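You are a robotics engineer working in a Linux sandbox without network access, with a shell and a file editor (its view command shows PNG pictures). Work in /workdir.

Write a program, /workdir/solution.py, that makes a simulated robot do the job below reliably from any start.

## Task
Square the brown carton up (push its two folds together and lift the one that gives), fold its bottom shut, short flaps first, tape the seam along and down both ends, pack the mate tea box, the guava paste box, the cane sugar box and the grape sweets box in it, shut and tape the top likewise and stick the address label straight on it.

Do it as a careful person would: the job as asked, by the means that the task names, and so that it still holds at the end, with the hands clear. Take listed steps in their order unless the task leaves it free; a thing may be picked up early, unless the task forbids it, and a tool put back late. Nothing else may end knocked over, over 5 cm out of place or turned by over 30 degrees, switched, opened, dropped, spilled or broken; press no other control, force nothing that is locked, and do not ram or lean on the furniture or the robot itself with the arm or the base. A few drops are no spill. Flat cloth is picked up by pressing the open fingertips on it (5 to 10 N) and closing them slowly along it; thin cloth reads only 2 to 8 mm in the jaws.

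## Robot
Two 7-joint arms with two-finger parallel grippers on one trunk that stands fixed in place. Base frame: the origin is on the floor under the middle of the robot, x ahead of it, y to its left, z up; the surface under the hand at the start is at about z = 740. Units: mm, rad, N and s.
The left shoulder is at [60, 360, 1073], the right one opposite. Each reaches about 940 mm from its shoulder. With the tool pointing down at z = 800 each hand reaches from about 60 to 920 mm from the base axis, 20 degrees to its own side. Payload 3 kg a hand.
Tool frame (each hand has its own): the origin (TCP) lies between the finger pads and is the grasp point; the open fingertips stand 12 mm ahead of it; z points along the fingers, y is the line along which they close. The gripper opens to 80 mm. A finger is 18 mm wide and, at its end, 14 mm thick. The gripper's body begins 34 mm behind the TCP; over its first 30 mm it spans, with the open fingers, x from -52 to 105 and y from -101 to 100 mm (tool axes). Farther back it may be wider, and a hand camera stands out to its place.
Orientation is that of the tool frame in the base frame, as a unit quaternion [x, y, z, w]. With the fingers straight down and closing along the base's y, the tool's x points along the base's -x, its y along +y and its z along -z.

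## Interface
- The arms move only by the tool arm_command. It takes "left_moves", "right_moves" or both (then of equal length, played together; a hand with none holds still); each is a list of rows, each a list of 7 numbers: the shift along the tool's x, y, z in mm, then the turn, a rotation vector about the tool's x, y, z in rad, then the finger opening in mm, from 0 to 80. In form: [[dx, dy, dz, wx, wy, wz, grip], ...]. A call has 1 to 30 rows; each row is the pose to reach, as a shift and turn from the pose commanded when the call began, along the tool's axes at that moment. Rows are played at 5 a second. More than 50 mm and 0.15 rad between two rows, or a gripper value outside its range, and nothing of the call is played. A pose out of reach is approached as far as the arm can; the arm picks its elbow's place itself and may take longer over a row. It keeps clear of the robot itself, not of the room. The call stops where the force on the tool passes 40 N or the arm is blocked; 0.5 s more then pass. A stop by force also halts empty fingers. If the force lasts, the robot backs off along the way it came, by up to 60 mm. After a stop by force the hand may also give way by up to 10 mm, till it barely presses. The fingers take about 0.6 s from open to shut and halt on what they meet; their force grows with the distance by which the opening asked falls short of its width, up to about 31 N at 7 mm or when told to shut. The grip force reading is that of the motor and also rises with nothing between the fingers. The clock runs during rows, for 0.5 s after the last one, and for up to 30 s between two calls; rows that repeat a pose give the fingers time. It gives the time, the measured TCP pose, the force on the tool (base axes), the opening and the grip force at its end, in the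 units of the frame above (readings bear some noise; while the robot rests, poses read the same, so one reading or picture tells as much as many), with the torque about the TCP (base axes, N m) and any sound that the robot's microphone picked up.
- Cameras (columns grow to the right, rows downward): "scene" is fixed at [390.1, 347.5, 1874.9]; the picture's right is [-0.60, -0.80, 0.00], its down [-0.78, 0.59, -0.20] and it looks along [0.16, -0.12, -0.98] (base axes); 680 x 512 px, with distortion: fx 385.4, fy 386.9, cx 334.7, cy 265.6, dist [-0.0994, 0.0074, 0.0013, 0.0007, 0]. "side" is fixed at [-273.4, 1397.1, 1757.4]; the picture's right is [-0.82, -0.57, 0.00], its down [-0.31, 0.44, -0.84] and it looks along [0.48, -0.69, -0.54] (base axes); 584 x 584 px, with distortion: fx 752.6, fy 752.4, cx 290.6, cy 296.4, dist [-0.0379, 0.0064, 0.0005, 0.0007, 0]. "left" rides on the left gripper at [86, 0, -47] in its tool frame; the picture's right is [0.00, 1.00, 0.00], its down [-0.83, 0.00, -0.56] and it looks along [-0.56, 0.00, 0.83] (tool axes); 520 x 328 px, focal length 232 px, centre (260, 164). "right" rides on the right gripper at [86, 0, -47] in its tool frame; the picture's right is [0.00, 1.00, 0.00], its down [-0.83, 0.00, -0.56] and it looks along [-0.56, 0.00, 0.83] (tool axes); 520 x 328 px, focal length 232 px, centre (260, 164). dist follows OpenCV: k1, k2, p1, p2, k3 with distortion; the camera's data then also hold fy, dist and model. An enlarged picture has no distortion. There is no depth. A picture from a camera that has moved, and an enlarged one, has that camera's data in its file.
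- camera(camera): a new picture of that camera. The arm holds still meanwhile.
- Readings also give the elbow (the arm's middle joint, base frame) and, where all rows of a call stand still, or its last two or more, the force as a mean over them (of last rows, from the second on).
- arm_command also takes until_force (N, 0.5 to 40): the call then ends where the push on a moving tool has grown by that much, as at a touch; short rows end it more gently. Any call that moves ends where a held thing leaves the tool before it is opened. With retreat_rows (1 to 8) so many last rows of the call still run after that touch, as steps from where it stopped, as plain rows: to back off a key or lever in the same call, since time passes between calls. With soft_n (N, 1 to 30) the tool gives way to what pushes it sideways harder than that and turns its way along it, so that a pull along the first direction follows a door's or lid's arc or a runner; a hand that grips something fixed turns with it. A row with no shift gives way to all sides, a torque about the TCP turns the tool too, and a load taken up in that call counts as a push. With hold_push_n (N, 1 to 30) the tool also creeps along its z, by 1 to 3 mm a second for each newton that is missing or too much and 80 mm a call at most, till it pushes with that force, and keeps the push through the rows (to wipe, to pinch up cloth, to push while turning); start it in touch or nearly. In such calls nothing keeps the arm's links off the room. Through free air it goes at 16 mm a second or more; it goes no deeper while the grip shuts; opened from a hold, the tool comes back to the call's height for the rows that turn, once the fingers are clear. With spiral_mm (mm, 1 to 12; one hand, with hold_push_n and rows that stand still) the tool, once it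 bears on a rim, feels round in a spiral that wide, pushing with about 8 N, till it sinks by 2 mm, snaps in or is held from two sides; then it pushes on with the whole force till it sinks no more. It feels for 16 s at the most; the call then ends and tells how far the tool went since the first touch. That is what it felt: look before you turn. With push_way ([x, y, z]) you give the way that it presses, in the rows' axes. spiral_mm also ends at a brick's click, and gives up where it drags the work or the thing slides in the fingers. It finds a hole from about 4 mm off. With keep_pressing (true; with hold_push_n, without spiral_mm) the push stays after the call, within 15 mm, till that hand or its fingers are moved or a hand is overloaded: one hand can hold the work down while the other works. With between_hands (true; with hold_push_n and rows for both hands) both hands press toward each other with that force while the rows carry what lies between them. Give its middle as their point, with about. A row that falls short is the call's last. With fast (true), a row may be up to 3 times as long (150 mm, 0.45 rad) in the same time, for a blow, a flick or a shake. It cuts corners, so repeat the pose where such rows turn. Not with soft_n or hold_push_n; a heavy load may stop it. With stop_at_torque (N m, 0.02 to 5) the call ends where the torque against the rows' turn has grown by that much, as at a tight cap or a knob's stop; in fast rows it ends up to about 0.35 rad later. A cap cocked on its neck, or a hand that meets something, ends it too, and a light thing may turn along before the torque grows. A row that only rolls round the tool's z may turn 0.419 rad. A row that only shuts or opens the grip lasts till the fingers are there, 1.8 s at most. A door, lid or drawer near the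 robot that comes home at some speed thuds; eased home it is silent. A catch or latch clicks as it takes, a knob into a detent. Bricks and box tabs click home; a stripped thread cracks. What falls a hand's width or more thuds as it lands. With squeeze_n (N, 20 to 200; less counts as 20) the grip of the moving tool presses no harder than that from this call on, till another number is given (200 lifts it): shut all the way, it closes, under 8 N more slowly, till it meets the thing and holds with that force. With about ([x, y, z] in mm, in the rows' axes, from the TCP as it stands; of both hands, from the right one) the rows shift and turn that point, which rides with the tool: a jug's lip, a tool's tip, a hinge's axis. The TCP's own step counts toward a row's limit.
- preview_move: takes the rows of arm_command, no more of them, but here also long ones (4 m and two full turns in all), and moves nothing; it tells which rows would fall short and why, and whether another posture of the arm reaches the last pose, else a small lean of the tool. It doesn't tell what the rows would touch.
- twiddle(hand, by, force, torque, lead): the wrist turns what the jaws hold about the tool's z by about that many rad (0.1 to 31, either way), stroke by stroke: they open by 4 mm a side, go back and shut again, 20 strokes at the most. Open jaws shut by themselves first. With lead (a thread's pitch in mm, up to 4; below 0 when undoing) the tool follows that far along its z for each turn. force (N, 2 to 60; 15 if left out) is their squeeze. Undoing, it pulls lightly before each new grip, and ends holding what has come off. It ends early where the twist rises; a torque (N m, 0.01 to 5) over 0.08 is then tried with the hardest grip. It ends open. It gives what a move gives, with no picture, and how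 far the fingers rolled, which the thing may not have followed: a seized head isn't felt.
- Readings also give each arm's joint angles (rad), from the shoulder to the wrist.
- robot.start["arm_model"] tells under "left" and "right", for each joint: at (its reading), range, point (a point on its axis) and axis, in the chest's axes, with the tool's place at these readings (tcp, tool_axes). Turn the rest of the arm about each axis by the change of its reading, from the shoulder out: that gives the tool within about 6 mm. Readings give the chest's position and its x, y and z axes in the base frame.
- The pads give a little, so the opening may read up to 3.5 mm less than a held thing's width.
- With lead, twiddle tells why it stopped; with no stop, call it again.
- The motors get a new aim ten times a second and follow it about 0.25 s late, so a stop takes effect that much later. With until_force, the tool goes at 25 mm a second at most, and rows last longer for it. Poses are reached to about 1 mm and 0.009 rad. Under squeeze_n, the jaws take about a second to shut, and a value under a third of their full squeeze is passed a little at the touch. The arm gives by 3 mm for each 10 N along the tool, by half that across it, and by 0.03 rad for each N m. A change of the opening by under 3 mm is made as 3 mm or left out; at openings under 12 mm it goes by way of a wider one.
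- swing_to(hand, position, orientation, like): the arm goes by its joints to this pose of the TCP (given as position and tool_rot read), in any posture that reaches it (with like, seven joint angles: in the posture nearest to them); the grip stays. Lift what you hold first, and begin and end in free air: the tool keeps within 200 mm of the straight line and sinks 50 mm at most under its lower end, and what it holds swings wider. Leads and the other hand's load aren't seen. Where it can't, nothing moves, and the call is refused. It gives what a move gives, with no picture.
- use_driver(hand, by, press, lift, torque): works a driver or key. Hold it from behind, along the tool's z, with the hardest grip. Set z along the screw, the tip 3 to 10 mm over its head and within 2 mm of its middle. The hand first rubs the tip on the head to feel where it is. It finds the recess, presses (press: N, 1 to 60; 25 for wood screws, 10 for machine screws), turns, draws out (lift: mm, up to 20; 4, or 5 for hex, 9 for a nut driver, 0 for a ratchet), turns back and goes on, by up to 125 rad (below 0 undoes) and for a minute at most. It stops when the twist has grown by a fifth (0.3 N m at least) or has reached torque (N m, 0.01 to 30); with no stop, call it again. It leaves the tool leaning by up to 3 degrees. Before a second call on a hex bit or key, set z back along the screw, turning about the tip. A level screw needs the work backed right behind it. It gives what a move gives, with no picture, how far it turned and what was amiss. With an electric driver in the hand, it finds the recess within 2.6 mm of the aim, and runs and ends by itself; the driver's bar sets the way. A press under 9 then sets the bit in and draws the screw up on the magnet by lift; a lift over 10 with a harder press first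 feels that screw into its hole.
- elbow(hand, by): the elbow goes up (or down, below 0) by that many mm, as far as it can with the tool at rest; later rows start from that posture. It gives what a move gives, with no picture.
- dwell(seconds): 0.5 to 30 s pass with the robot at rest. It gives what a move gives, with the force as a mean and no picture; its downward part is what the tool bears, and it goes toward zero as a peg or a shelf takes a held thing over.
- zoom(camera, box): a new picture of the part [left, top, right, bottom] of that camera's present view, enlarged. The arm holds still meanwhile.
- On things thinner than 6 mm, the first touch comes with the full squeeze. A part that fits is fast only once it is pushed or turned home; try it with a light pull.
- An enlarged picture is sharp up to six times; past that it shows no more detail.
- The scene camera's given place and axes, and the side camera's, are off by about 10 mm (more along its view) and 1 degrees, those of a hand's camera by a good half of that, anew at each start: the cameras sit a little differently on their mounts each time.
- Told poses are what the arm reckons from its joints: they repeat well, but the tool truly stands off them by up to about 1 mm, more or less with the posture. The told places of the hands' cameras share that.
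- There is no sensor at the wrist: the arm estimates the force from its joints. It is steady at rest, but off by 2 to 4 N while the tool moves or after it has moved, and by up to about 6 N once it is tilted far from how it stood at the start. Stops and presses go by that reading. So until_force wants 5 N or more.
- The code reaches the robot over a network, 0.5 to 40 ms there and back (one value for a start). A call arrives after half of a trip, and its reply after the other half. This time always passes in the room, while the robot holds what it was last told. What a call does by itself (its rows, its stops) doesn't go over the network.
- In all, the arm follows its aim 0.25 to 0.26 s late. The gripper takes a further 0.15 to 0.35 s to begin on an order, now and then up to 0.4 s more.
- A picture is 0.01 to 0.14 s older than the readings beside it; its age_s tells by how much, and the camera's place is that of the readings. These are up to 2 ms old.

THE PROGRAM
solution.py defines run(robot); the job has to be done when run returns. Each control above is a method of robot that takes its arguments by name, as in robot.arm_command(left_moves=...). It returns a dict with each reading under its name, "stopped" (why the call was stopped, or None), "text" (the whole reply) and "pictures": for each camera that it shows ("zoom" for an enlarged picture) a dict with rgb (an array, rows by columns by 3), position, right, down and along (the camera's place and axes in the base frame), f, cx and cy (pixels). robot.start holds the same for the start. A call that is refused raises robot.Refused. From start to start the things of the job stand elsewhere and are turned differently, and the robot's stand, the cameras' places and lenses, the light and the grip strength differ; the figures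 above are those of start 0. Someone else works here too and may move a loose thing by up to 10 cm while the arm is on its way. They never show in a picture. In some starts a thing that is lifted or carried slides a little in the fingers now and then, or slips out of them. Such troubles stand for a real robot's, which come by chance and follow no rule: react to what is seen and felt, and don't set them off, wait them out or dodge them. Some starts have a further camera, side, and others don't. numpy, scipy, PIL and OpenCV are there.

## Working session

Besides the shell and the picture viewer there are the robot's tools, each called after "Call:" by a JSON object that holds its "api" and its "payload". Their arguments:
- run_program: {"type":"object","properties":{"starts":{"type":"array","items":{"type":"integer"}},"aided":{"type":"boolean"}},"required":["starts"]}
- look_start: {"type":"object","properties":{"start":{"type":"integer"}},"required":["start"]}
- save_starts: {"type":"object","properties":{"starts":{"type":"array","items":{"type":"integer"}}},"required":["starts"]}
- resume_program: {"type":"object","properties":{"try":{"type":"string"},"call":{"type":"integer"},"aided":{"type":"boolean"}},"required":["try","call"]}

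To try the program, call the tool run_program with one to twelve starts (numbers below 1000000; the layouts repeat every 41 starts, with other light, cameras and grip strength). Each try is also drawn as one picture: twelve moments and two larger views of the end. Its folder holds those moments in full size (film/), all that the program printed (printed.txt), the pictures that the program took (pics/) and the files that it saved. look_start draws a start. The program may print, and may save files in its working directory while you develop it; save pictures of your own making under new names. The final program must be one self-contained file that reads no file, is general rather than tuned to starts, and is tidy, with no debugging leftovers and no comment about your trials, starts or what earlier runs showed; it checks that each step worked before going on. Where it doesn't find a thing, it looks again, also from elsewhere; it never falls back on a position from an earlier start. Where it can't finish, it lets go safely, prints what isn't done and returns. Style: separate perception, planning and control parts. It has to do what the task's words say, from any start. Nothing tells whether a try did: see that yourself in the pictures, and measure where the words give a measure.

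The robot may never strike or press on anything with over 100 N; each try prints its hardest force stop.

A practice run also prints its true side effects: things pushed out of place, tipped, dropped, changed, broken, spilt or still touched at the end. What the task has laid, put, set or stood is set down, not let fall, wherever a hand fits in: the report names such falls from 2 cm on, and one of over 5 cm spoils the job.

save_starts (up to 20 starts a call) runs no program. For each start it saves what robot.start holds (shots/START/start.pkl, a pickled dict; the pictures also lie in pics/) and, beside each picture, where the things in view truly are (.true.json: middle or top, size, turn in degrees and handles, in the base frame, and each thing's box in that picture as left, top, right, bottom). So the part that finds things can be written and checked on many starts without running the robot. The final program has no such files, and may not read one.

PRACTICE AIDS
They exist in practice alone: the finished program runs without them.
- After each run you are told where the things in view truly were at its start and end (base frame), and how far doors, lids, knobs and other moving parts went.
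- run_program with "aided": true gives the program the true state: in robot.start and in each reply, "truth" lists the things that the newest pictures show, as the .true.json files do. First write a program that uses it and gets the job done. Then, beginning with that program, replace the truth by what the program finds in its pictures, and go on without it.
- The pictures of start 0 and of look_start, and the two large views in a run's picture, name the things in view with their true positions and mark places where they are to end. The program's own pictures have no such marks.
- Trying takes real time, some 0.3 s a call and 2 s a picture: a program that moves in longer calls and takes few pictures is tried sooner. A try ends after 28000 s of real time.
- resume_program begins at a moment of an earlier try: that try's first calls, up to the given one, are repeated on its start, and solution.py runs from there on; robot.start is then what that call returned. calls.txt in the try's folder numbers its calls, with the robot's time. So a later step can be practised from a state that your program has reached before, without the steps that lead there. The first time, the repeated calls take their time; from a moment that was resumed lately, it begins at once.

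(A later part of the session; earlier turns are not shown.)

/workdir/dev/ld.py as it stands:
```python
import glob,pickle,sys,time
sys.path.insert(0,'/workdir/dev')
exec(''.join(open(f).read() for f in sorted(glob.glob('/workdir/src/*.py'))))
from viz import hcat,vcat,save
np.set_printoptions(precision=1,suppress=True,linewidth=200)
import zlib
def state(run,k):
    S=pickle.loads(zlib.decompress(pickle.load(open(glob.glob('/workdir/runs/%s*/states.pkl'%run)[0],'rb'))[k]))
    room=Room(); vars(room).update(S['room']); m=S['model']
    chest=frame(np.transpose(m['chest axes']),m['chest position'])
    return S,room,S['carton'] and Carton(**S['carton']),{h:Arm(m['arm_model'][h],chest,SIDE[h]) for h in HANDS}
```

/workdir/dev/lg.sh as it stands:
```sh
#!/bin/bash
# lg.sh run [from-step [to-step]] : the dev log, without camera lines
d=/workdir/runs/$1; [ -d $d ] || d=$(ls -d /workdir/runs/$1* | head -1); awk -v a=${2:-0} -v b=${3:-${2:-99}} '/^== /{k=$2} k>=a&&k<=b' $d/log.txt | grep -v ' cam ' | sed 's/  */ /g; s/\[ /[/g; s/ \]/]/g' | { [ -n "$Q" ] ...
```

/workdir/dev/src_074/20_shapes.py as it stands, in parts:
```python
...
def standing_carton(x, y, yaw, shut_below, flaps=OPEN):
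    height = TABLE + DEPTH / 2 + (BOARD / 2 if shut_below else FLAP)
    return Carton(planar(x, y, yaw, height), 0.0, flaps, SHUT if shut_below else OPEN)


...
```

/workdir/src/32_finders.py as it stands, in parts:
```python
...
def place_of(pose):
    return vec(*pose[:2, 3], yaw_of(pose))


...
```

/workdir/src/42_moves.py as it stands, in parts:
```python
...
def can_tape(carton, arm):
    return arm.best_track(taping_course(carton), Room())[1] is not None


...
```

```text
truly, at the end (base frame, mm): brown carton middle [668.0, 41.0, 802.0], turned -88.0 degrees; mate tea box middle [585.0, -42.0, 766.0], turned -2.0 degrees; brown carton inside top [592.0, 38.0, 748.0], turned -88.0 degrees; guava paste box middle [581.0, 47.0, 762.0], turned 2.0 degrees; cane sugar box middle [580.0, 35.0, 794.0], turned 2.0 degrees; grape sweets box middle [582.0, 35.0, 825.0], turned 3.0 degrees; address label middle [561.0, 43.0, 865.0], turned 2.0 degrees; table football ball middle [592.0, 569.0, 763.0], turned -159.0 degrees; small wooden dish middle [593.0, 575.0, 754.0], turned -73.0 degrees
truly, parts that move: brown carton left bottom flap turns from 90 (shut) to 0 (open) degrees: 0 at the start, 0 to 148.6 on the way, 89.7 at the end; brown carton front bottom flap turns from 90 (shut) to 0 (open) degrees: 0 at the start, 0 to 90.4 on the way, 90 at the end; brown carton back bottom flap turns from 90 (shut) to 0 (open) degrees: 0 at the start, -2.4 to 90.3 on the way, 90 at the end; brown carton right bottom flap turns from 90 (shut) to 0 (open) degrees: -0 at the start, -0 to 153.6 on the way, 89.7 at the end; brown carton left wall turns from 90 (shut) to 0 (open) degrees: 2 at the start, 2 to 135 on the way, 88.7 at the end; brown carton back wall turns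 from 90 (shut) to 0 (open) degrees: 178 at the start, 45 to 178 on the way, 91.3 at the end; brown carton right wall turns from 90 (shut) to 0 (open) degrees: 2 at the start, 2 to 135 on the way, 88.7 at the end; brown carton left top flap turns from 90 (shut) to 0 (open) degrees: 0 at the start, 0 to 152.6 on the way, 92.3 at the end
Done.

start 33: the program ran to its end; ended at 909 s after 553 calls; force stops 0; side effects: none; picture: runs/079_start33/film.png
truly, at the start (base frame, mm): brown carton middle [575.0, 155.0, 742.0], turned -90.0 degrees; mate tea box middle [473.0, 334.0, 759.0], turned -34.0 degrees; brown carton inside top [520.0, 155.0, 818.0], turned -90.0 degrees; guava paste box middle [541.0, 461.0, 757.0], turned -154.0 degrees; cane sugar box middle [615.0, 345.0, 755.0], turned 100.0 degrees; grape sweets box middle [710.0, 448.0, 756.0], turned -176.0 degrees; address label middle [565.0, -370.0, 815.0], turned -90.0 degrees; table football ball middle [557.0, 554.0, 763.0], turned -176.0 degrees; small wooden dish middle [560.0, 560.0, 754.0], turned -90.0 degrees; brown carton back bottom flap middle [476.0, 5.0, 751.0], turned to 0.0 degrees (shut 90.0, open 0.0); brown carton right bottom flap middle [480.0, -30.0, 744.0], turned to -0.0 degrees (shut 90.0, open 0.0); brown carton back wall middle [575.0, 5.0, 751.0], turned to 178.0 degrees (shut 90.0, open 0.0); brown carton right wall middle [575.0, -30.0, 744.0], turned to 2.0 degrees (shut 90.0, open 0.0); brown carton front bottom flap middle [476.0, 155.0, 742.0], turned to 0.0 degrees (shut 90.0, open 0.0); red tape gun middle [614.0, -218.0, 769.0], turned 5.0 degrees; brown carton left bottom flap middle [480.0, 190.0, 748.0], turned to 0.0 degrees (shut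 90.0, open 0.0)
truly, at the end (base frame, mm): brown carton middle [646.0, 21.0, 802.0], turned -90.0 degrees; mate tea box middle [560.0, -59.0, 766.0], turned -1.0 degrees; brown carton inside top [569.0, 21.0, 748.0], turned -90.0 degrees; guava paste box middle [557.0, 32.0, 760.0], turned 0.0 degrees; cane sugar box middle [557.0, 21.0, 792.0], turned 0.0 degrees; grape sweets box middle [557.0, 21.0, 823.0], turned 0.0 degrees; address label middle [539.0, 23.0, 865.0], turned 0.0 degrees; table football ball middle [557.0, 554.0, 763.0], turned -176.0 degrees; small wooden dish middle [560.0, 560.0, 754.0], turned -90.0 degrees; label feeder middle [591.0, -370.0, 777.0], turned -90.0 degrees
truly, parts that move: brown carton back bottom flap turns from 90 (shut) to 0 (open) degrees: 0 at the start, -2.4 to 90.3 on the way, 90 at the end; brown carton right bottom flap turns from 90 (shut) to 0 (open) degrees: -0 at the start, -0 to 148.4 on the way, 89.7 at the end; brown carton back wall turns from 90 (shut) to 0 (open) degrees: 178 at the start, 45 to 178 on the way, 89 at the end; brown carton right wall turns from 90 (shut) to 0 (open) degrees: 2 at the start, 2 to 135 on the way, 91 at the end; brown carton front bottom flap turns from 90 (shut) to 0 (open) degrees: 0 at the start, 0 to 90.5 on the way, 90 at the end; brown carton left bottom flap turns from 90 (shut) to 0 (open) degrees: 0 at the start, 0 to 153.9 on the way, 89.8 at the end; brown carton left wall turns from 90 (shut) to 0 (open) degrees: 2 at the start, 2 to 135 on the way, 91 at the end; brown carton left top flap turns from 90 (shut) to 0 (open) degrees: 0 at the start, 0 to 152.4 on the way, 93.8 at the end
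Done.

start 34: the program ran to its end; ended at 888 s after 561 calls; force stops 0; side effects: none; picture: runs/079_start34/film.png
truly, at the start (base frame, mm): brown carton middle [657.0, 38.0, 742.0], turned -100.0 degrees; mate tea box middle [578.0, 234.0, 759.0], turned 140.0 degrees; brown carton inside top [603.0, 47.0, 818.0], turned -100.0 degrees; guava paste box middle [590.0, 367.0, 757.0], turned 174.0 degrees; cane sugar box middle [710.0, 301.0, 755.0], turned -41.0 degrees; grape sweets box middle [847.0, 400.0, 756.0], turned -93.0 degrees; address label middle [583.0, -508.0, 815.0], turned -82.0 degrees; red tape gun middle [736.0, -311.0, 769.0], turned -8.0 degrees; brown carton back wall middle [631.0, -110.0, 751.0], turned to 178.0 degrees (shut 90.0, open 0.0); brown carton back top flap middle [729.0, -127.0, 751.0], turned to 0.0 degrees (shut 90.0, open 0.0); brown carton back bottom flap middle [534.0, -93.0, 751.0], turned to 0.0 degrees (shut 90.0, open 0.0); brown carton left bottom flap middle [569.0, 89.0, 748.0], turned to 0.0 degrees (shut 90.0, open 0.0); table football ball middle [586.0, 493.0, 763.0], turned -176.0 degrees; brown carton front bottom flap middle [560.0, 55.0, 742.0], turned to 0.0 degrees (shut 90.0, open 0.0); label feeder middle [609.0, -505.0, 777.0], turned -82.0 degrees; small wooden dish middle [589.0, 498.0, 754.0], turned -89.0 degrees
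truly, at the end (base frame, mm): brown carton middle [662.0, -10.0, 802.0], turned -92.0 degrees; mate tea box middle [569.0, -84.0, 766.0], turned 174.0 degrees; brown carton inside top [585.0, -7.0, 748.0], turned -92.0 degrees; guava paste box middle [573.0, 3.0, 760.0], turned -2.0 degrees; cane sugar box middle [574.0, -6.0, 792.0], turned -2.0 degrees; grape sweets box middle [574.0, -7.0, 823.0], turned -2.0 degrees; address label middle [553.0, 1.0, 865.0], turned -3.0 degrees; label feeder middle [609.0, -505.0, 777.0], turned -82.0 degrees; table football ball middle [586.0, 493.0, 763.0], turned -176.0 degrees; small wooden dish middle [589.0, 498.0, 754.0], turned -89.0 degrees
truly, parts that move: brown carton back wall turns from 90 (shut) to 0 (open) degrees: 178 at the start, 45 to 178 on the way, 89.7 at the end; brown carton back top flap turns from 90 (shut) to 0 (open) degrees: 0 at the start, -92.1 to 90.5 on the way, 90.4 at the end; brown carton back bottom flap turns from 90 (shut) to 0 (open) degrees: 0 at the start, -2.4 to 90.4 on the way, 90 at the end; brown carton left bottom flap turns from 90 (shut) to 0 (open) degrees: 0 at the start, 0 to 149.9 on the way, 89.7 at the end; brown carton front bottom flap turns from 90 (shut) to 0 (open) degrees: 0 at the start, 0 to 90.5 on the way, 90 at the end; brown carton right bottom flap turns from 90 (shut) to 0 (open) degrees: -0 at the start, -0 to 152.1 on the way, 89.9 at the end; brown carton right wall turns from 90 (shut) to 0 (open) degrees: 2 at the start, 2 to 135 on the way, 90.3 at the end; brown carton right top flap turns from 90 (shut) to 0 (open) degrees: -0 at the start, -0.3 to 150.1 on the way, 91.3 at the end
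packing the guava paste box: the guava paste box seems to have been moved
taping the top: stopped in row 9 (right hand): the held thing left the tool; the commanded pose is now the measured one
Done.
```

```bash
cd /workdir; for s in 26 31 40; do awk '/^== 2 /{f=1} f' runs/079_start$s/log.txt | grep -E "carton \[|SETBACK|^==|REFUSED|preview|carry_between" | sed -E 's/moved \[.*\| C/ C/; s/ t90//' | head -$([ $s = 26 ] && echo 30 || echo 2) | cut -c1-210; done; python3 - <<'E'
exec(open('/workdir/dev/ld.py').read())
for s in (26,31,40):
    S,room,c,arms=state('079_start%d'%s,4); print(s,S['own']['spot'],place_of(c.ground),can_tape(c,arms['right']),can_tape(standing_carton(*S['own']['spot'],False),arms['right']), arms['right'].points[0])
E
```

```text
== 2 standing the carton on its top (after call 52)
   carton [672.6 143.5   5.2] skew -8.4 [-0.1 -4.1  0.9  3.1] sup 0.78/855  C[672 155 742] y-86 t0 w87 
   carton [650.4  60.7   4.3] skew -3.5 [ 1.2  0.3 -0.9 -0.2] sup 0.78/1174  C[574  60 876] y-86 w87 
== 3 shutting the bottom (after call 71)
   carton [650.6  61.2   4.5] skew -3.7 [ 0.1 -0.2 -3.1  9.8] sup 0.74/1604  C[574  60 876] y-86 w87 
   carton [652.6  61.4   1.1] skew -0.8 [ 2.9 -0.1 88.1 88.6] sup 0.82/1054  C[575  60 876] y-89 w90 lb=91 rb=92
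   carton [651.5  60.9  -0.4] skew -0.3 [ 3.3  3.5 88.1 88.6] sup 0.87/817  C[575  60 876] y-89 w90 lb=91 rb=92
   carton [652.5  60.7   1.8] skew -1.3 [49.1 47.4 90.  90.1] sup 0.88/1281  C[576  60 876] y-88 w89 bb=48 fb=46 lb=91 rb=92
== 4 taping the bottom (after call 102)
#105 156s carry_between_hands/travel L[ 647  240 1152] F[-0.2 -0.2 -0.8] w36 q[-1.2  0.4  1.5  1.9  0.2  1.1 -1.4] R[ 658 -118 1153] F[-1.6 -1.1  0. ] w36 q[ 0.4  0.2 -0.1  1.7  0.6  1.2 -1.6] | C[576  60 876] 
#106 158s carry_between_hands/travel L[647 239 917] F[-1.   0.8 -1.4] w36 q[-0.9  0.7  1.1  2.1 -0.   0.6 -1.5] R[ 658 -118  917] F[-1.7  0.5 -0.6] w36 q[ 0.4  0.5 -0.1  1.9  0.8  0.8 -1.9] | C[576  60 876] y-8
   carton [651.5  60.7   2.2] skew -1.1 [47.  47.  90.1 90.7] sup 0.66/705  C[576  60 876] y-88 w89 bb=48 fb=46 lb=91 rb=92
#109 160s straighten/carry_between_hands L[648 194 918] F[-1.1  0.3  0.1] w36 R[657 -74 917] F[-2.9 -0.8 -0.5] w36 | C[576  60 876] y-88 w89 bb=48 fb=46 lb=91 rb=92 
#110 161s straighten/carry_between_hands L[649 188 918] F[-0.7  9.5  0.5] w36 R[658 -67 918] F[-2.  -9.2  0.9] w36 | C[576  58 876] y-87 w89 bb=48 fb=46 lb=91 rb=92 
#111 162s straighten/carry_between_hands L[649 188 918] F[-0.6  9.6  0.5] w36 R[658 -67 918] F[-2.  -9.1  1. ] w36 | C[576  58 876] y-87 w89 bb=48 fb=46 lb=91 rb=92 
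#112 163s straighten/carry_between_hands L[643 187 918] F[-1.3  8.4  0.1] w36 R[660 -67 917] F[-1.9 -8.2  2.3] w36 | C[577  55 876] y-84 w87 bb=48 fb=46 lb=91 rb=92 
#113 165s straighten/carry_between_hands L[638 228 918] F[ 1.   0.1 -0.8] w36 R[ 662 -108  918] F[-0.3  0.8  1.7] w36 | C[577  55 876] y-84 w87 bb=48 fb=46 lb=91 rb=92 
   carton [653.5  59.8   6.5] skew -3.1 [49.2 44.  90.2 90.3] sup 0.87/1321  C[577  55 876] y-84 w87 bb=48 fb=46 lb=91 rb=92
   carton [654.2  59.2   6.7] skew -2.6 [91.5 87.8 89.9 90. ] sup 0.84/480  C[578  55 876] y-84 w87 bb=90 fb=90 lb=91 rb=92
   SETBACK the work is out of the right arm's reach
   carton [653.8  60.    6.4] skew -3.1 [86.6 88.  89.9 90. ] sup 0.77/768  C[577  55 876] y-84 w87 bb=53 fb=53 lb=91 rb=92
== 4 taping the bottom (after call 156)
#159 232s carry_between_hands/travel L[ 634  237 1155] F[-0.7  0.2 -0.6] w36 q[ 0.   0.   0.   1.9  0.6  1.2 -1.6] R[ 674 -117 1156] F[-2.9 -0.7 -0.2] w36 q[ 0.2  0.3  0.   1.6  0.6  1.3 -1.6] | C[577  55 876] 
#160 234s carry_between_hands/travel L[633 237 917] F[-0.3  1.8 -0.6] w36 q[ 0.   0.3  0.1  2.1  0.8  0.8 -2. ] R[ 675 -117  918] F[-2.   1.1  1.1] w36 q[ 0.2  0.5  0.   1.8  0.7  0.9 -1.9] | C[577  55 876] y-8
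   carton [652.4  60.3   7.1] skew -3.2 [86.6 88.  89.9 90. ] sup 0.63/660  C[577  55 876] y-84 w87 bb=53 fb=53 lb=91 rb=92
#163 236s straighten/carry_between_hands L[639 194 917] F[ 0.1  1.4 -0.1] w36 R[670 -72 918] F[-2.2  0.3 -1.4] w36 | C[577  55 876] y-84 w87 bb=53 fb=53 lb=91 rb=92 
#164 237s straighten/carry_between_hands L[640 187 918] F[-1.6 11.   0.1] w36 R[670 -66 918] F[  0.5 -10.6  -0.9] w36 | C[579  52 876] y-81 w87 bb=53 fb=53 lb=91 rb=92 
#165 238s straighten/carry_between_hands L[640 187 918] F[-1.4 11.1  0.2] w36 R[670 -66 918] F[  0.5 -10.5  -0.7] w36 | C[579  52 876] y-81 w87 bb=53 fb=53 lb=91 rb=92 
#166 239s straighten/carry_between_hands L[642 187 917] F[-0.8  9.9 -1.5] w36 R[660 -66 918] F[-1.8 -9.4 -0.6] w36 | C[578  56 876] y-84 w87 bb=53 fb=53 lb=91 rb=92 
#167 241s straighten/carry_between_hands L[638 228 918] F[-1.1  0.3 -0.5] w36 R[ 662 -107  918] F[-1.8  1.5  0.3] w36 | C[578  56 876] y-84 w87 bb=53 fb=53 lb=91 rb=92 
== 2 standing the carton on its top (after call 53)
   carton [680.9  79.5  -3.4] skew -1.0 [ 1.3 -0.4 -1.9 -2. ] sup 0.74/833  C[680  81 742] y-93 t0 w89 
== 2 standing the carton on its top (after call 67)
   carton [683.   81.1  -0.2] skew -2.8 [ 1.  -2.3 -0.4  0.3] sup 0.71/988  C[683  86 742] y-90 t0 w88 
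26 [650.   60.    3.9] [652.5  60.7   1.8] False True [  60.1 -360.  1073.2]
31 [650.   60.    3.9] [653.8  59.4   2.8] False True [  60.  -360.1 1072.9]
40 [650.   60.    3.9] [653.2  61.2   2.4] False True [  60.1 -360.  1073.1]
```

```bash
cd /workdir; ls; wc -l src/*.py; cat dev/l.sh; grep -E "SETBACK|END" runs/079_start28/log.txt runs/079_start29/log.txt runs/079_start26/log.txt | cut -c1-220
```

```text
__pycache__
dev
pics
runs
shots
solution.py
src
start0
    30 src/00_head.py
   107 src/10_geometry.py
   181 src/20_shapes.py
   263 src/30_perception.py
   194 src/32_finders.py
   162 src/40_planning.py
   453 src/42_moves.py
   152 src/50_control.py
   109 src/52_mover.py
   698 src/60_job.py
  2349 total
#!/bin/bash
# compact log: l.sh run a b
/workdir/dev/lg.sh "$@" | sed -E 's/ t90 w9?[0-9]+//; s/ (bb|fb|lb|rb)=[89][0-9]//g; s/\/call2//; s/stopped in row ([0-9]+) \((left|right) hand\): /STOP\1 /; s/the force on the tool changed by as much as was asked.*/touch/; s/; the commanded pose.*//' | grep -v "preview\|sync"
runs/079_start28/log.txt:   SETBACK the carton seems to have been moved
runs/079_start28/log.txt:   SETBACK the carton seems to have been moved
runs/079_start28/log.txt:   SETBACK the carton seems to have been moved
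runs/079_start28/log.txt:   SETBACK the carton seems to have been moved
runs/079_start28/log.txt:   SETBACK the gun seems to have been moved
runs/079_start28/log.txt:   SETBACK the tape gun has shifted in the fingers
runs/079_start28/log.txt:END 288 C[500 -30 876] y-100 t90 w89 bb=53 fb=53 lb=95 rb=91
runs/079_start29/log.txt:   SETBACK the left hand fell short of its aim
runs/079_start29/log.txt:   SETBACK the left hand fell short of its aim
runs/079_start29/log.txt:   SETBACK the mate tea box seems to have been moved
runs/079_start29/log.txt:   SETBACK the fingers do not get round the cane sugar box
runs/079_start29/log.txt:   SETBACK the fingers do not get round the cane sugar box
runs/079_start29/log.txt:   SETBACK the fingers do not get round the cane sugar box
runs/079_start29/log.txt:END 426 C[651  10 802] y-91 t90 w90 bb=90 bt=-54 fb=90 ft=-53 lb=90 lt=3 rb=90
runs/079_start26/log.txt:   SETBACK the work is out of the right arm's reach
runs/079_start26/log.txt:   SETBACK the work is out of the right arm's reach
runs/079_start26/log.txt:   SETBACK the work is out of the right arm's reach
runs/079_start26/log.txt:   SETBACK the work is out of the right arm's reach
runs/079_start26/log.txt:   SETBACK the work is out of the right arm's reach
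runs/079_start26/log.txt:   SETBACK the work is out of the right arm's reach
runs/079_start26/log.txt:END 421 C[577  56 876] y-83 t90 w87 bb=53 fb=53 lb=90 rb=92
```

```bash
cd /workdir; cat src/42_moves.py
```

```text
class Squaring:
    """Pushing the flat carton's folds together, so that it opens as a diamond on its lower crease.

    The `leading` hand has the fold of the lower long wall, the `trailing` hand the other one.
    """

    # opening of the carton, lift of the lower long wall, lean of the two hands, push
    STAGES = ((6, 0, 4.5, 4.5, 32), (12, 0, 5, 5, 28), (20, 2, 6, 5, 22), (30, 6, 8, 4, 18), (45, 14, 10, 2, 14),
              (60, 22, 13, 0, 0), (75, 28, 16, 0, 0), (90, 34, 20, 0, 0), (105, 39, 26, -3, 0),
              (115, 42, 32, -5, 0), (125, 44, 38, -5, 0), (133, 46, 43, -5, 0))
    RETURN = ((110, 40, 30, -3), (95, 34, 24, 0), (88, 22, 25, 0), (86, 11, 28, 0))
    OPENING = 30
    PLACES = (0, -20, 20, -35, 35)     # along the folds

    def __init__(self, carton, along):
        self.base = carton.ground @ frame(origin=(along, -LONG / 2 - SHORT / 2 * sin(carton.skew), TABLE + 4))
        self.leading, self.trailing = HANDS if self.base[1, 1] > 0 else HANDS[::-1]
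        opened = 90 + carton.skew
        self.beginning = (opened, 0, 4.5, 4.5)
        self.stages = [(angle, lift * np.interp(angle - opened, (0, 2 * opened), (0, 1)), *rest)
                       for angle, lift, *rest in self.STAGES if angle > opened + 3]

    def poses(self, opened, lift, lead_lean, trail_lean, press=0.0):
        lead = LONG * vec(0, cos(lift), sin(lift))
        trail = SHORT * vec(0, -cos(opened - lift), sin(opened - lift))
        out = unit(lead - trail) * (BOARD * sin(opened / 2) - press)
        poses = {}
        for hand, fold, rotation, below in ((self.leading, lead + out, pointing_down(90, lead_lean), min(1 + 2 * lift, 6)),
                                            (self.trailing, trail - out, pointing_down(-90, -trail_lean), min(7 + lift, 10))):
            poses[hand] = self.base @ fingertips(rotation, fold + FINGER[0] / 2 * rotation[:, 0] + below * rotation[:, 2])
        return poses

    def hover(self, height):
        """The hands beside the folds, not yet touching."""
        poses = self.poses(*self.beginning, press=-6)
        return {hand: raised(pose, height + (hand == self.trailing) * 0.5) for hand, pose in poses.items()}

    def leaving(self, press):
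        """The leading finger lets its fold slide down; then both hands draw away."""
        last = self.poses(*self.RETURN[-1], press)
        out = self.base[:3, 1]
        return [{self.leading: shifted(backed(last[self.leading], back), aside * out),
                 self.trailing: shifted(last[self.trailing], -away * out)} for back, aside, away in ((0, 14, 12), (25, 14, 35))]

    def path(self, hand):
        stages = [stage[:4] for stage in self.stages[::-2][::-1]] + list(self.RETURN)
        return [self.hover(60)[hand], self.hover(0)[hand]] + [self.poses(*stage)[hand] for stage in stages]

    def clearance(self, room):
        return min(room.clearance(hand_points(self.path(hand), self.OPENING)) for hand in HANDS)

    def result(self, skew):
        """The carton as it lies afterward, if it keeps that skew."""
        centre = carry(self.base, (0, LONG / 2 + SHORT / 2 * sin(skew), 0))
        return lying_carton(*centre[:2], yaw_of(self.base), skew)


def plan_squaring(carton, room):
    """The place along the folds at which the hands have the most room."""
    return max((Squaring(carton, along) for along in Squaring.PLACES),
               key=lambda plan: min(plan.clearance(room), 8))


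def plan_drag(carton, room):
    """The shortest shift of the flat carton that leaves the hands room at its folds."""
    own = outline(carton.shape(), 12)
    hands = [np.vstack([hand_points(Squaring(carton, along).path(hand)[1:4], Squaring.OPENING) for hand in HANDS])
             for along in Squaring.PLACES[::3] + Squaring.PLACES[-1:]]
    feet, at_first = carry(carton.ground, grid((-70, 70), (-110, 110), (0,))), min(room.clearance(own), 4)

    def merit(shift):
        if not room.on_table(feet + shift).all():
            return -np.inf
        swept = room.clearance(np.vstack([own + shift / 2, own + shift]))
        return (min(max(room.clearance(points + shift) for points in hands), 8) - np.linalg.norm(shift) / 40
                + 3 * min(swept - at_first, 0))

    coarse = max(grid(range(-120, 41, 20), range(-45, 46, 15), (0,)), key=merit)
    return max(coarse + grid((-10, 0, 10), (-8, -4, 0, 4, 8), (0,)), key=merit)


def carried(carton, goal, room, steps=8):
    """Frames that take a carton to a goal, low over the table and clear of what stands on it."""
    own = carry(inverse(carton.frame), outline(carton.shape(), 4))
    frames = []
    for share in np.linspace(0, 1, steps + 1):
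        pose = blend(carton.frame, goal, share)
        pose = raised(pose, TABLE + 30 - carry(pose, own)[:, 2].min())
        while 0 < share < 1 and room.clearance(carry(pose, own)) < 18 and pose[2, 3] < TABLE + 300:
            pose = raised(pose, 15)
        frames.append(pose)
    for i in range(1, steps):
        frames[i] = at_height(frames[i], max(frames[i][2, 3], frames[i - 1][2, 3] - 25, frames[i + 1][2, 3] - 25))
    return frames


@dataclass
class Carry:
    hand: str
    grasp: np.ndarray
    path: list
    goal: Carton


def plan_stand_up(carton, spot, room, arms):
    """Pinch the upper long flap of the lying carton and stand it at the spot, that flap's end up."""
    goal = standing_carton(*spot, carton.other_flaps == SHUT)
    options = []
    for hand, slant, along, roll in itertools.product(HANDS, (0, -25, 25, -45, 45), (0, -45, 45), (90, -90)):
        rotation = turn(X, slant) @ pointing_down(roll)
        own = frame(rotation, (SHORT / 2 * cos(carton.skew) + BOARD / 2, SHORT / 2 * sin(carton.skew) + along,
                               DEPTH / 2 + FLAP - 22 * cos(slant)))
        options.append((abs(slant) / 300 + abs(along) / 900, hand, own))
    frames = carried(carton, goal.frame, room)
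    best, best_merit = None, -np.inf
    for penalty, hand, own in sorted(options, key=lambda option: option[0]):
        if best_merit > 0.5 - penalty:
            break
        grasp = carton.frame @ own
        path = [pose @ own for pose in frames] + [goal.frame @ own]
        approach = [raised(backed(grasp, 55), 150), backed(grasp, 55), grasp]
        gap = room.clearance(hand_points(approach + path, 50))
        comfort, _ = arms[hand].best_track(approach + path[::2] + path[-1:], room)
        if comfort + min(gap - 10, 0) / 30 - penalty > best_merit:
            best, best_merit = Carry(hand, grasp, path, goal), comfort + min(gap - 10, 0) / 30 - penalty
    if best is None:
        raise Setback('no arm can stand the carton up from where it lies')
    return best


def short_flap_poses(carton, angle, gap=0.0):
    """Both shut hands on the short flaps; they begin at the sharp corners, which squares the carton."""
    radius = np.interp(angle, (0, 60, 90, 120, 150), (55, 50, 40, 32, 30))
    lean, twist = np.interp(angle, (0, 60, 110, 150), (50, 40, 22, 10)), np.interp(angle, (60, 100), (10, 22))
    aside = np.interp(angle, (20, 60), (np.clip(1.3 * carton.skew, -15, 15), 0))
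    poses = {}
    for hand, side in SIDE.items():
        crease = vec(side * aside, side * (LONG + BOARD) / 2, carton.crease - STEP)
        up, out = vec(0, -side * sin(angle), cos(angle)), vec(0, side * cos(angle), sin(angle))
        rotation = pointing_down(180 - side * twist, 0, -side * lean)
        poses[hand] = carton.ground @ touching(rotation, crease + radius * up, out, 0, BOARD / 2 + gap)
    return poses


LONG_FLAP_SIDE = {'left': 1, 'right': -1}     # the left hand takes the far flap, the right one the near flap
STAGGER = 40.0                                # each hand works this far to its own side


def long_flap_poses(carton, angle, gap=0.0):
    """Both hands outside the long flaps: against the edge of one that leans out, else on its face."""
    poses = {}
    for hand, side in LONG_FLAP_SIDE.items():
        rotation = pointing_down(90 - 90 * side, np.interp(angle, (0, 60), (0, 5 if side > 0 else 28)))
        crease = vec(side * (SHORT + BOARD) / 2, side * STAGGER, carton.crease)
        up, out = vec(-side * sin(angle), 0, cos(angle)), vec(side * cos(angle), 0, sin(angle))
        if angle < 0:
            edge = crease + FLAP * up + (FINGER[0] / 2 + BOARD / 2 + gap) * side * X
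            pose = fingertips(rotation, edge - 16 * Z)
        else:
            radius = np.interp(angle, (0, 30, 50, 70, 88), (58, 52, 48, 42, 38))
            pose = touching(rotation, crease + radius * up, out, 80, BOARD / 2 + gap)
        poses[hand] = carton.ground @ pose
    return poses


def spreading_poses(carton, angle, gap=0.0):
    """Both open hands inside the long flaps, side by side, bending them outward."""
    poses = {}
    for hand, side in LONG_FLAP_SIDE.items():
        crease = vec(side * SHORT / 2, side * STAGGER, carton.crease)
        up, inward = vec(side * sin(angle), 0, cos(angle)), vec(-side * cos(angle), 0, sin(angle))
        rotation = pointing_down(90 - 90 * side, 0 if side > 0 else 15)
        poses[hand] = carton.ground @ touching(rotation, crease + 56 * up, inward, 80, BOARD / 2 + gap)
    return poses


HOLDING_OPENING = 72


def holding_pose(carton, along, lean, height):
    """The left hand astride the seam, its fingertips at a height over the shut flaps."""
    return carton.ground @ fingertips(pointing_down(90, lean), vec(0, along, carton.crease + 2 + height))


def gun_grasp(gun, room, more=()):
    """The grasp on the gun's handle, leaning no more than the things beside it ask for."""
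    grasps = [gun @ GUN_GRIP @ frame(turn(X, lean)) for lean in (0, 6, -6, 12, -12)]
    return max(grasps, key=lambda grasp: min(room.clearance(hand_points([grasp], 50), ['gun'], more), 6))


def lifting_path(gun, pitch=30.0, gap=1.0):
    """Raise the gun's tail first: while the gun is level enough to sag, the table is just under its nose."""
    own = outline(gun_shape(), 2)
    poses = [gun @ frame(turn(Y, angle), (-2.2 * angle, 0, 0)) for angle in np.linspace(10, pitch, 4)]
    return [raised(pose @ GUN_GRIP, TABLE + gap - carry(pose, own)[:, 2].min()) for pose in poses]


# Weak fingers let a level gun sag, and a push across the gun prises them open. So the weaker they are,
# the more steeply they lift it and the more squarely they hold it to the carton's ends.
GUN_ANGLES = {'pitch': (50, 30), 'right end': (62, 32), 'left end': (-87, -75)}


def gun_angles(kind, strength):
    """The angle that suits a grip of some strength, then easier ones down to that for a strong grip."""
    weak, strong = GUN_ANGLES[kind]
    wanted = np.interp(strength, (18, 25), (weak, strong))
    return np.linspace(wanted, strong, 1 + int(np.ceil(abs(wanted - strong) / 6)))


def taping_pose(carton, along, height, slant):
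    """The gun's roller over the seam, at a height from the shut flaps; it leads the hand by `slant`."""
    forward = vec(0, sin(slant), -cos(slant))
    rotation = np.c_[forward, np.cross(-X, forward), -X]
    roller = vec(0, along, carton.crease + 2 + height)
    return carton.ground @ frame(rotation, roller - rotation @ GUN_ROLLER) @ GUN_GRIP


def taping_course(carton):
    """The main poses of the taping."""
    end = HALF_LONG
    stations = ((-end - 40, -20, 32), (-end - 20, -45, 32), (-end, 17, 15), (end - 9, 8, -20),
                (end + 16, 6, -75), (end + 2, -48, -75), (end + 30, 60, -50), (0, 70, -20))
    return [taping_pose(carton, *station) for station in stations]


SQUEEZING_OPENING = 36


def squeezing_poses(rotations, point, pose, gap):
    """Both hands against the end walls of a carton with that frame, at a point given for the left one."""
    return {hand: pose @ touching(rotations[hand], point * (1, side, 1), side * Y, SQUEEZING_OPENING, gap)
            for hand, side in SIDE.items()}


def sliding_hands(pose, gap):
    rotations = {hand: pointing_down(90 * side, 32) for hand, side in SIDE.items()}
    return squeezing_poses(rotations, vec(0, HALF_LONG, DEPTH / 2 - 28), pose, gap + 2)


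def tipping_hands(pose, gap):
    rotations = {hand: turn(Y, 62) @ np.c_[-Z, side * X, -side * Y] @ turn(Y, -6) for hand, side in SIDE.items()}
    return squeezing_poses(rotations, vec(28 - HALF_SHORT, HALF_LONG, DEPTH / 2 - 36), pose, gap)


def plan_tipping(carton):
    """The frames through which the carton is laid on its far wall, and how it then lies."""
    place = carry(carton.ground, (max(12, 585 - carton.frame[0, 3]), 0, 0))
    goal = lying_carton(*place[:2], yaw_of(carton.ground), shut_behind=True)
    own = carry(inverse(carton.frame), outline(carton.shape(), 2))
    end = goal.frame @ frame(turn(Y, 180))
    frames = [blend(carton.frame, end, share) for share in np.linspace(0, 1, 10)]
    return [raised(pose, TABLE + 14 - carry(pose, own)[:, 2].min()) for pose in frames] + [end], goal


PACKING_LEAN = 26.0              # lets the hand's camera pass over the near wall


def box_grasps(name, pose, rolls=(0,)):
    """The grasps across a box, with the hand leaning away from its camera.

    A hand that is rolled to one side reaches farther; the box then comes round between the closing fingers.
    """
    top, fingers = BOXES[name][1][2] / 2, outline(finger_shape(80), 2)
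    grasps = [pose @ planar(0, 0, heading) @ frame(pointing_down(0, -lean, roll), (6, 0, top - 3 - abs(roll) / 3))
              for roll in rolls for lean in (PACKING_LEAN, 18) for heading in (0, 180)]
    return [raised(grasp, max(TABLE + 2 - carry(grasp, fingers)[:, 2].min(), 0)) for grasp in grasps]


def picking_gap(name, grasp, room, carton):
    return room.clearance(hand_points([raised(grasp, rise) for rise in (0, 55, 110)], 80), [name], carton.bulk())


def plan_box_pick(name, box, room, carton, arm):
    """The way to a box, and on into the carton if that needs no change of posture; None without room or reach."""
    def rated(grasp):
        pick = [raised(grasp, 55), grasp]
        onward = [at_height(grasp, carton.crease + 150), *reaching_path(carton, 0, TABLE + 50)[::4]]
        gap = picking_gap(name, grasp, room, carton)
        return [(min(gap, 6) / 10 + 2 * grasp[2, 2] + arm.best_track(path, room, carton.shape())[0] - penalty, path)
                for path, penalty in ((pick + onward, 0), (pick, 0.8)) if gap > 0]

    for roll in (0, 8, 16, 24):
        options = [option for grasp in box_grasps(name, box, {roll, -roll}) for option in rated(grasp)]
        merit, path = max(options, key=lambda option: option[0], default=(-np.inf, None))
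        if merit > -np.inf:
            return path
    return None


def lies_flat(box):
    return abs(box[2, 2]) > 0.9


def height_of(name, box):
    return np.abs(box[2, :3]) @ BOXES[name][1]


def box_shifts(name, room, carton, arm):
    """The shifts over the table, shortest first, that take a box to a place where it can be grasped."""
    box = room.things[name]
    rim = outline(placed(box, own_shape(name)), 8)
    flat = box if lies_flat(box) else planar(*box[:2, 3], azimuth(box[:3, 2]) + 90, TABLE + BOXES[name][1][2] / 2)
    for shift in sorted(grid(range(-160, 161, 20), range(-160, 161, 20), [0]), key=np.linalg.norm)[1:]:
        gaps = [room.clearance(rim + share * shift, [name], carton.shape()) for share in np.linspace(0, 1, 9)]
        goal = shifted(flat, shift)
        if (min(gaps) > min(gaps[0] - 1, 4) and room.on_table(rim + 1.2 * shift).all()
                and max(picking_gap(name, grasp, room, carton) for grasp in box_grasps(name, goal)) > 15
                and plan_box_pick(name, goal, room, carton, arm)):
            yield shift


def box_pushes(name, room, carton, arm):
    """Ways in which fingertips can make a box fit to be grasped: the normal of the face touched, and their points.

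    A box that stands on a narrow face is tipped over, if there is room for that; else it is dragged by its top.
    """
    box, thickness = room.things[name], BOXES[name][1][2]
    height = height_of(name, box)
    top = box[:3, 3] + height / 2 * Z
    for ahead in () if lies_flat(box) else sorted((box[:3, 2], -box[:3, 2]), key=lambda way: way @ (top - (600, 350, 0))):
        edge, axis = top - height * Z + thickness / 2 * ahead, np.cross(Z, ahead)
        fallen = (outline(placed(box, own_shape(name)), 8) - edge) @ turn(axis, 90).T + edge
        if room.clearance(fallen, [name], carton.shape()) > 3 and room.on_table(fallen).all():
            arc = [edge + turn(axis, angle) @ ((height - 9) * Z - thickness * ahead) for angle in range(0, 61, 15)]
            yield -ahead, [arc[0] - 8 * ahead] + arc
    for shift in itertools.islice(box_shifts(name, room, carton, arm), 3):
        yield Z, [top + 4 * Z, top - 2 * Z, top - 2 * Z + shift]


def plan_box_push(name, room, carton, arm):
    """The way of the shut hand for the first push that it has room and reach for."""
    for normal, points in box_pushes(name, room, carton, arm):
        for lean, heading in itertools.product((0, -15, 15, -30, 30, 45), range(0, 360, 30)):
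            poses = [touching(pointing_down(heading, lean), point, normal, 0) for point in points]
            path = [raised(poses[0], 45), *poses, raised(poses[-1], 50)]
            swept = hand_points(densified([raised(poses[0], 120)] + path, 40), 0)
            if (room.clearance(swept, [name], carton.bulk()) > 4 and (normal @ Z or lean == 0)
                    and arm.best_track(path, room, carton.shape())[0] > 0):
                return path
    raise Setback(f'there is no way to get at the {name}')


def box_in_hand(box, grasp):
    """How a box sits in the hand once its sides lie flat against the pads."""
    seen = inverse(grasp) @ box
    across = seen[:3, 1] * np.sign(seen[1, 1])
    return frame(cv2.Rodrigues(np.cross(across, Y))[0]) @ seen


def inside_pose(carton, roll, z):
    """The hand in the carton, which its body all but fills; each degree of roll swings the fingers 1 mm along y."""
    rotation = turn(X, -roll) @ pointing_down(0, -PACKING_LEAN)
    return carton.ground @ planar(0, 0, 180) @ frame(rotation, (18, 67 * rotation[1, 2], z))


def reaching_path(carton, roll, z):
    """The hand's way down into the carton, to a height or till its camera nears the flap."""
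    stations = ((0, carton.crease + 150), (0, carton.crease + 60), (0, max(carton.crease - 6, z + 25)),
                (roll, z + 20), (roll, max(z, TABLE + 41)))
    return [inside_pose(carton, *station) for station in stations]


def packing_path(carton, name, in_hand, roll, floor):
    """The way down that leaves a box standing at the height `floor`."""
    lowest = carry(inside_pose(carton, roll, 0) @ in_hand, corners(BOXES[name][1]))[:, 2].min()
    return reaching_path(carton, roll, floor - lowest)


def nudging_path(carton, end):
    """The shut fingers go down beside a box; opening, they will slide it to that end of the carton."""
    stations = ((-9 * end, TABLE + 85), (-9 * end, TABLE + 75), (-9 * end, TABLE + 45), (0, TABLE + 41))
    return [inside_pose(carton, *station) for station in stations]


def peering_pose(carton, z):
    """The left hand's camera straight over the carton."""
    return carton.ground @ frame(pointing_down(90, -20), (0, -62, z))


LABEL_PITCH = 52.0               # how far the fingers that take the label point down
LABEL_BITE = 11.0
LABEL_OPENING = 30


def label_rotation(camera):
    """Fingers ahead along x and down, one above the other, with the camera to the left (1) or right (-1)."""
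    return turn(Y, LABEL_PITCH) @ np.c_[camera * Y, camera * Z, X]


def peeling_path(label, camera):
    """Hook the lower finger under the label's free end, bend that end up to the fingers' slope, and peel."""
    rotation, third = label_rotation(camera), LABEL[0] / 3
    ahead, up = rotation[:, 2], camera * rotation[:, 1]
    end = vec(-LABEL[0] / 2, 0, 0)
    hook = end + LABEL_BITE * ahead + (LABEL_OPENING / 2 - 4) * up
    pinch = end + third * X - (third - LABEL_BITE) * ahead
    points = [hook - 60 * ahead, hook - 25 * ahead, hook, pinch, pinch + (0, 0, 40), pinch + (-10, 0, 135)]
    return [label @ fingertips(rotation, point) for point in points]


LABEL_PLACE = vec(-32, 0, 0)     # the label's middle on the carton's top


def laying_path(carton, camera):
    """Touch the hanging end of the label down, then lay the rest back along the seam."""
    rotation = turn(Z, 90) @ label_rotation(camera)
    stations = ((170, 190), (47, 150), (47, 100), (46, 80), (68, 58), (82, 39), (88, 26))
    return [carton.ground @ fingertips(rotation, LABEL_PLACE + (0, LABEL[0] / 2 - back, carton.crease + 2 + height))
            for back, height in stations]


def plan_peeling(label, carton, room, arm):
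    """The side for the hand's camera and the way to the label, with the way on to the carton if that suits the arm."""
    options = [(side, peeling_path(label, side) + onward, penalty)
               for side in (1, -1) for onward, penalty in ((laying_path(carton, side), 0), ([], 0.35))]
    return max(options, key=lambda option: arm.best_track(option[1], room)[0] - option[2])[:2]


def taping_yaw(y):
    """How a carton at this y has to be turned for the right arm to reach both of its ends with the gun."""
    return (y - 25) / 9


def can_tape(carton, arm):
    return arm.best_track(taping_course(carton), Room())[1] is not None


def in_reach(spot, arms):
    """Whether the right arm can tape a carton at a spot and the left one, with some to spare, get behind its far flap."""
    spread = standing_carton(*spot, True, (-60, -60, 0, 0))
    behind = arms['left'].best_track([long_flap_poses(spread, -60, 25)['left']], Room())[1]
    return behind is not None and can_tape(standing_carton(*spot, False), arms['right'])


def plan_spot(room, arms):
    """Where the carton stands for the work: in easy reach, and out of the way of all that is picked up."""
    picks = [[hand_points([grasp], 80) for grasp in box_grasps(name, room.things[name])] for name in BOXES]
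    picks.append([hand_points([gun_grasp(room.things['gun'], room)], 50)])

    def merit(spot):
        carton = standing_carton(*spot, True, (-55, -55, 0, 0))
        bulk = carton.bulk()
        feet = carry(carton.ground, grid((-HALF_SHORT - 8, HALF_SHORT), (-HALF_LONG, HALF_LONG), (0,)))
        gaps = [room.clearance(outline(carton.shape(), 12)), room.clearance(hand_points([long_flap_poses(carton, -60, 8)['left']], 80))]
        gaps += [max(distance_to(bulk, points).min() for points in options) for options in picks]
        return (np.minimum(gaps, 25).sum() + 3 * np.minimum(gaps, 8).sum() - 300 * np.sum(~room.on_table(feet))
                - abs(spot[0] - 575) / 4 - abs(spot[1] - 15) / 8)

    spots = [vec(x, y, taping_yaw(y)) for x in range(545, 666, 15) for y in range(-75, 61, 15)]
    spots.sort(key=merit, reverse=True)
    return next((spot for spot in spots if in_reach(spot, arms)), spots[0])
```

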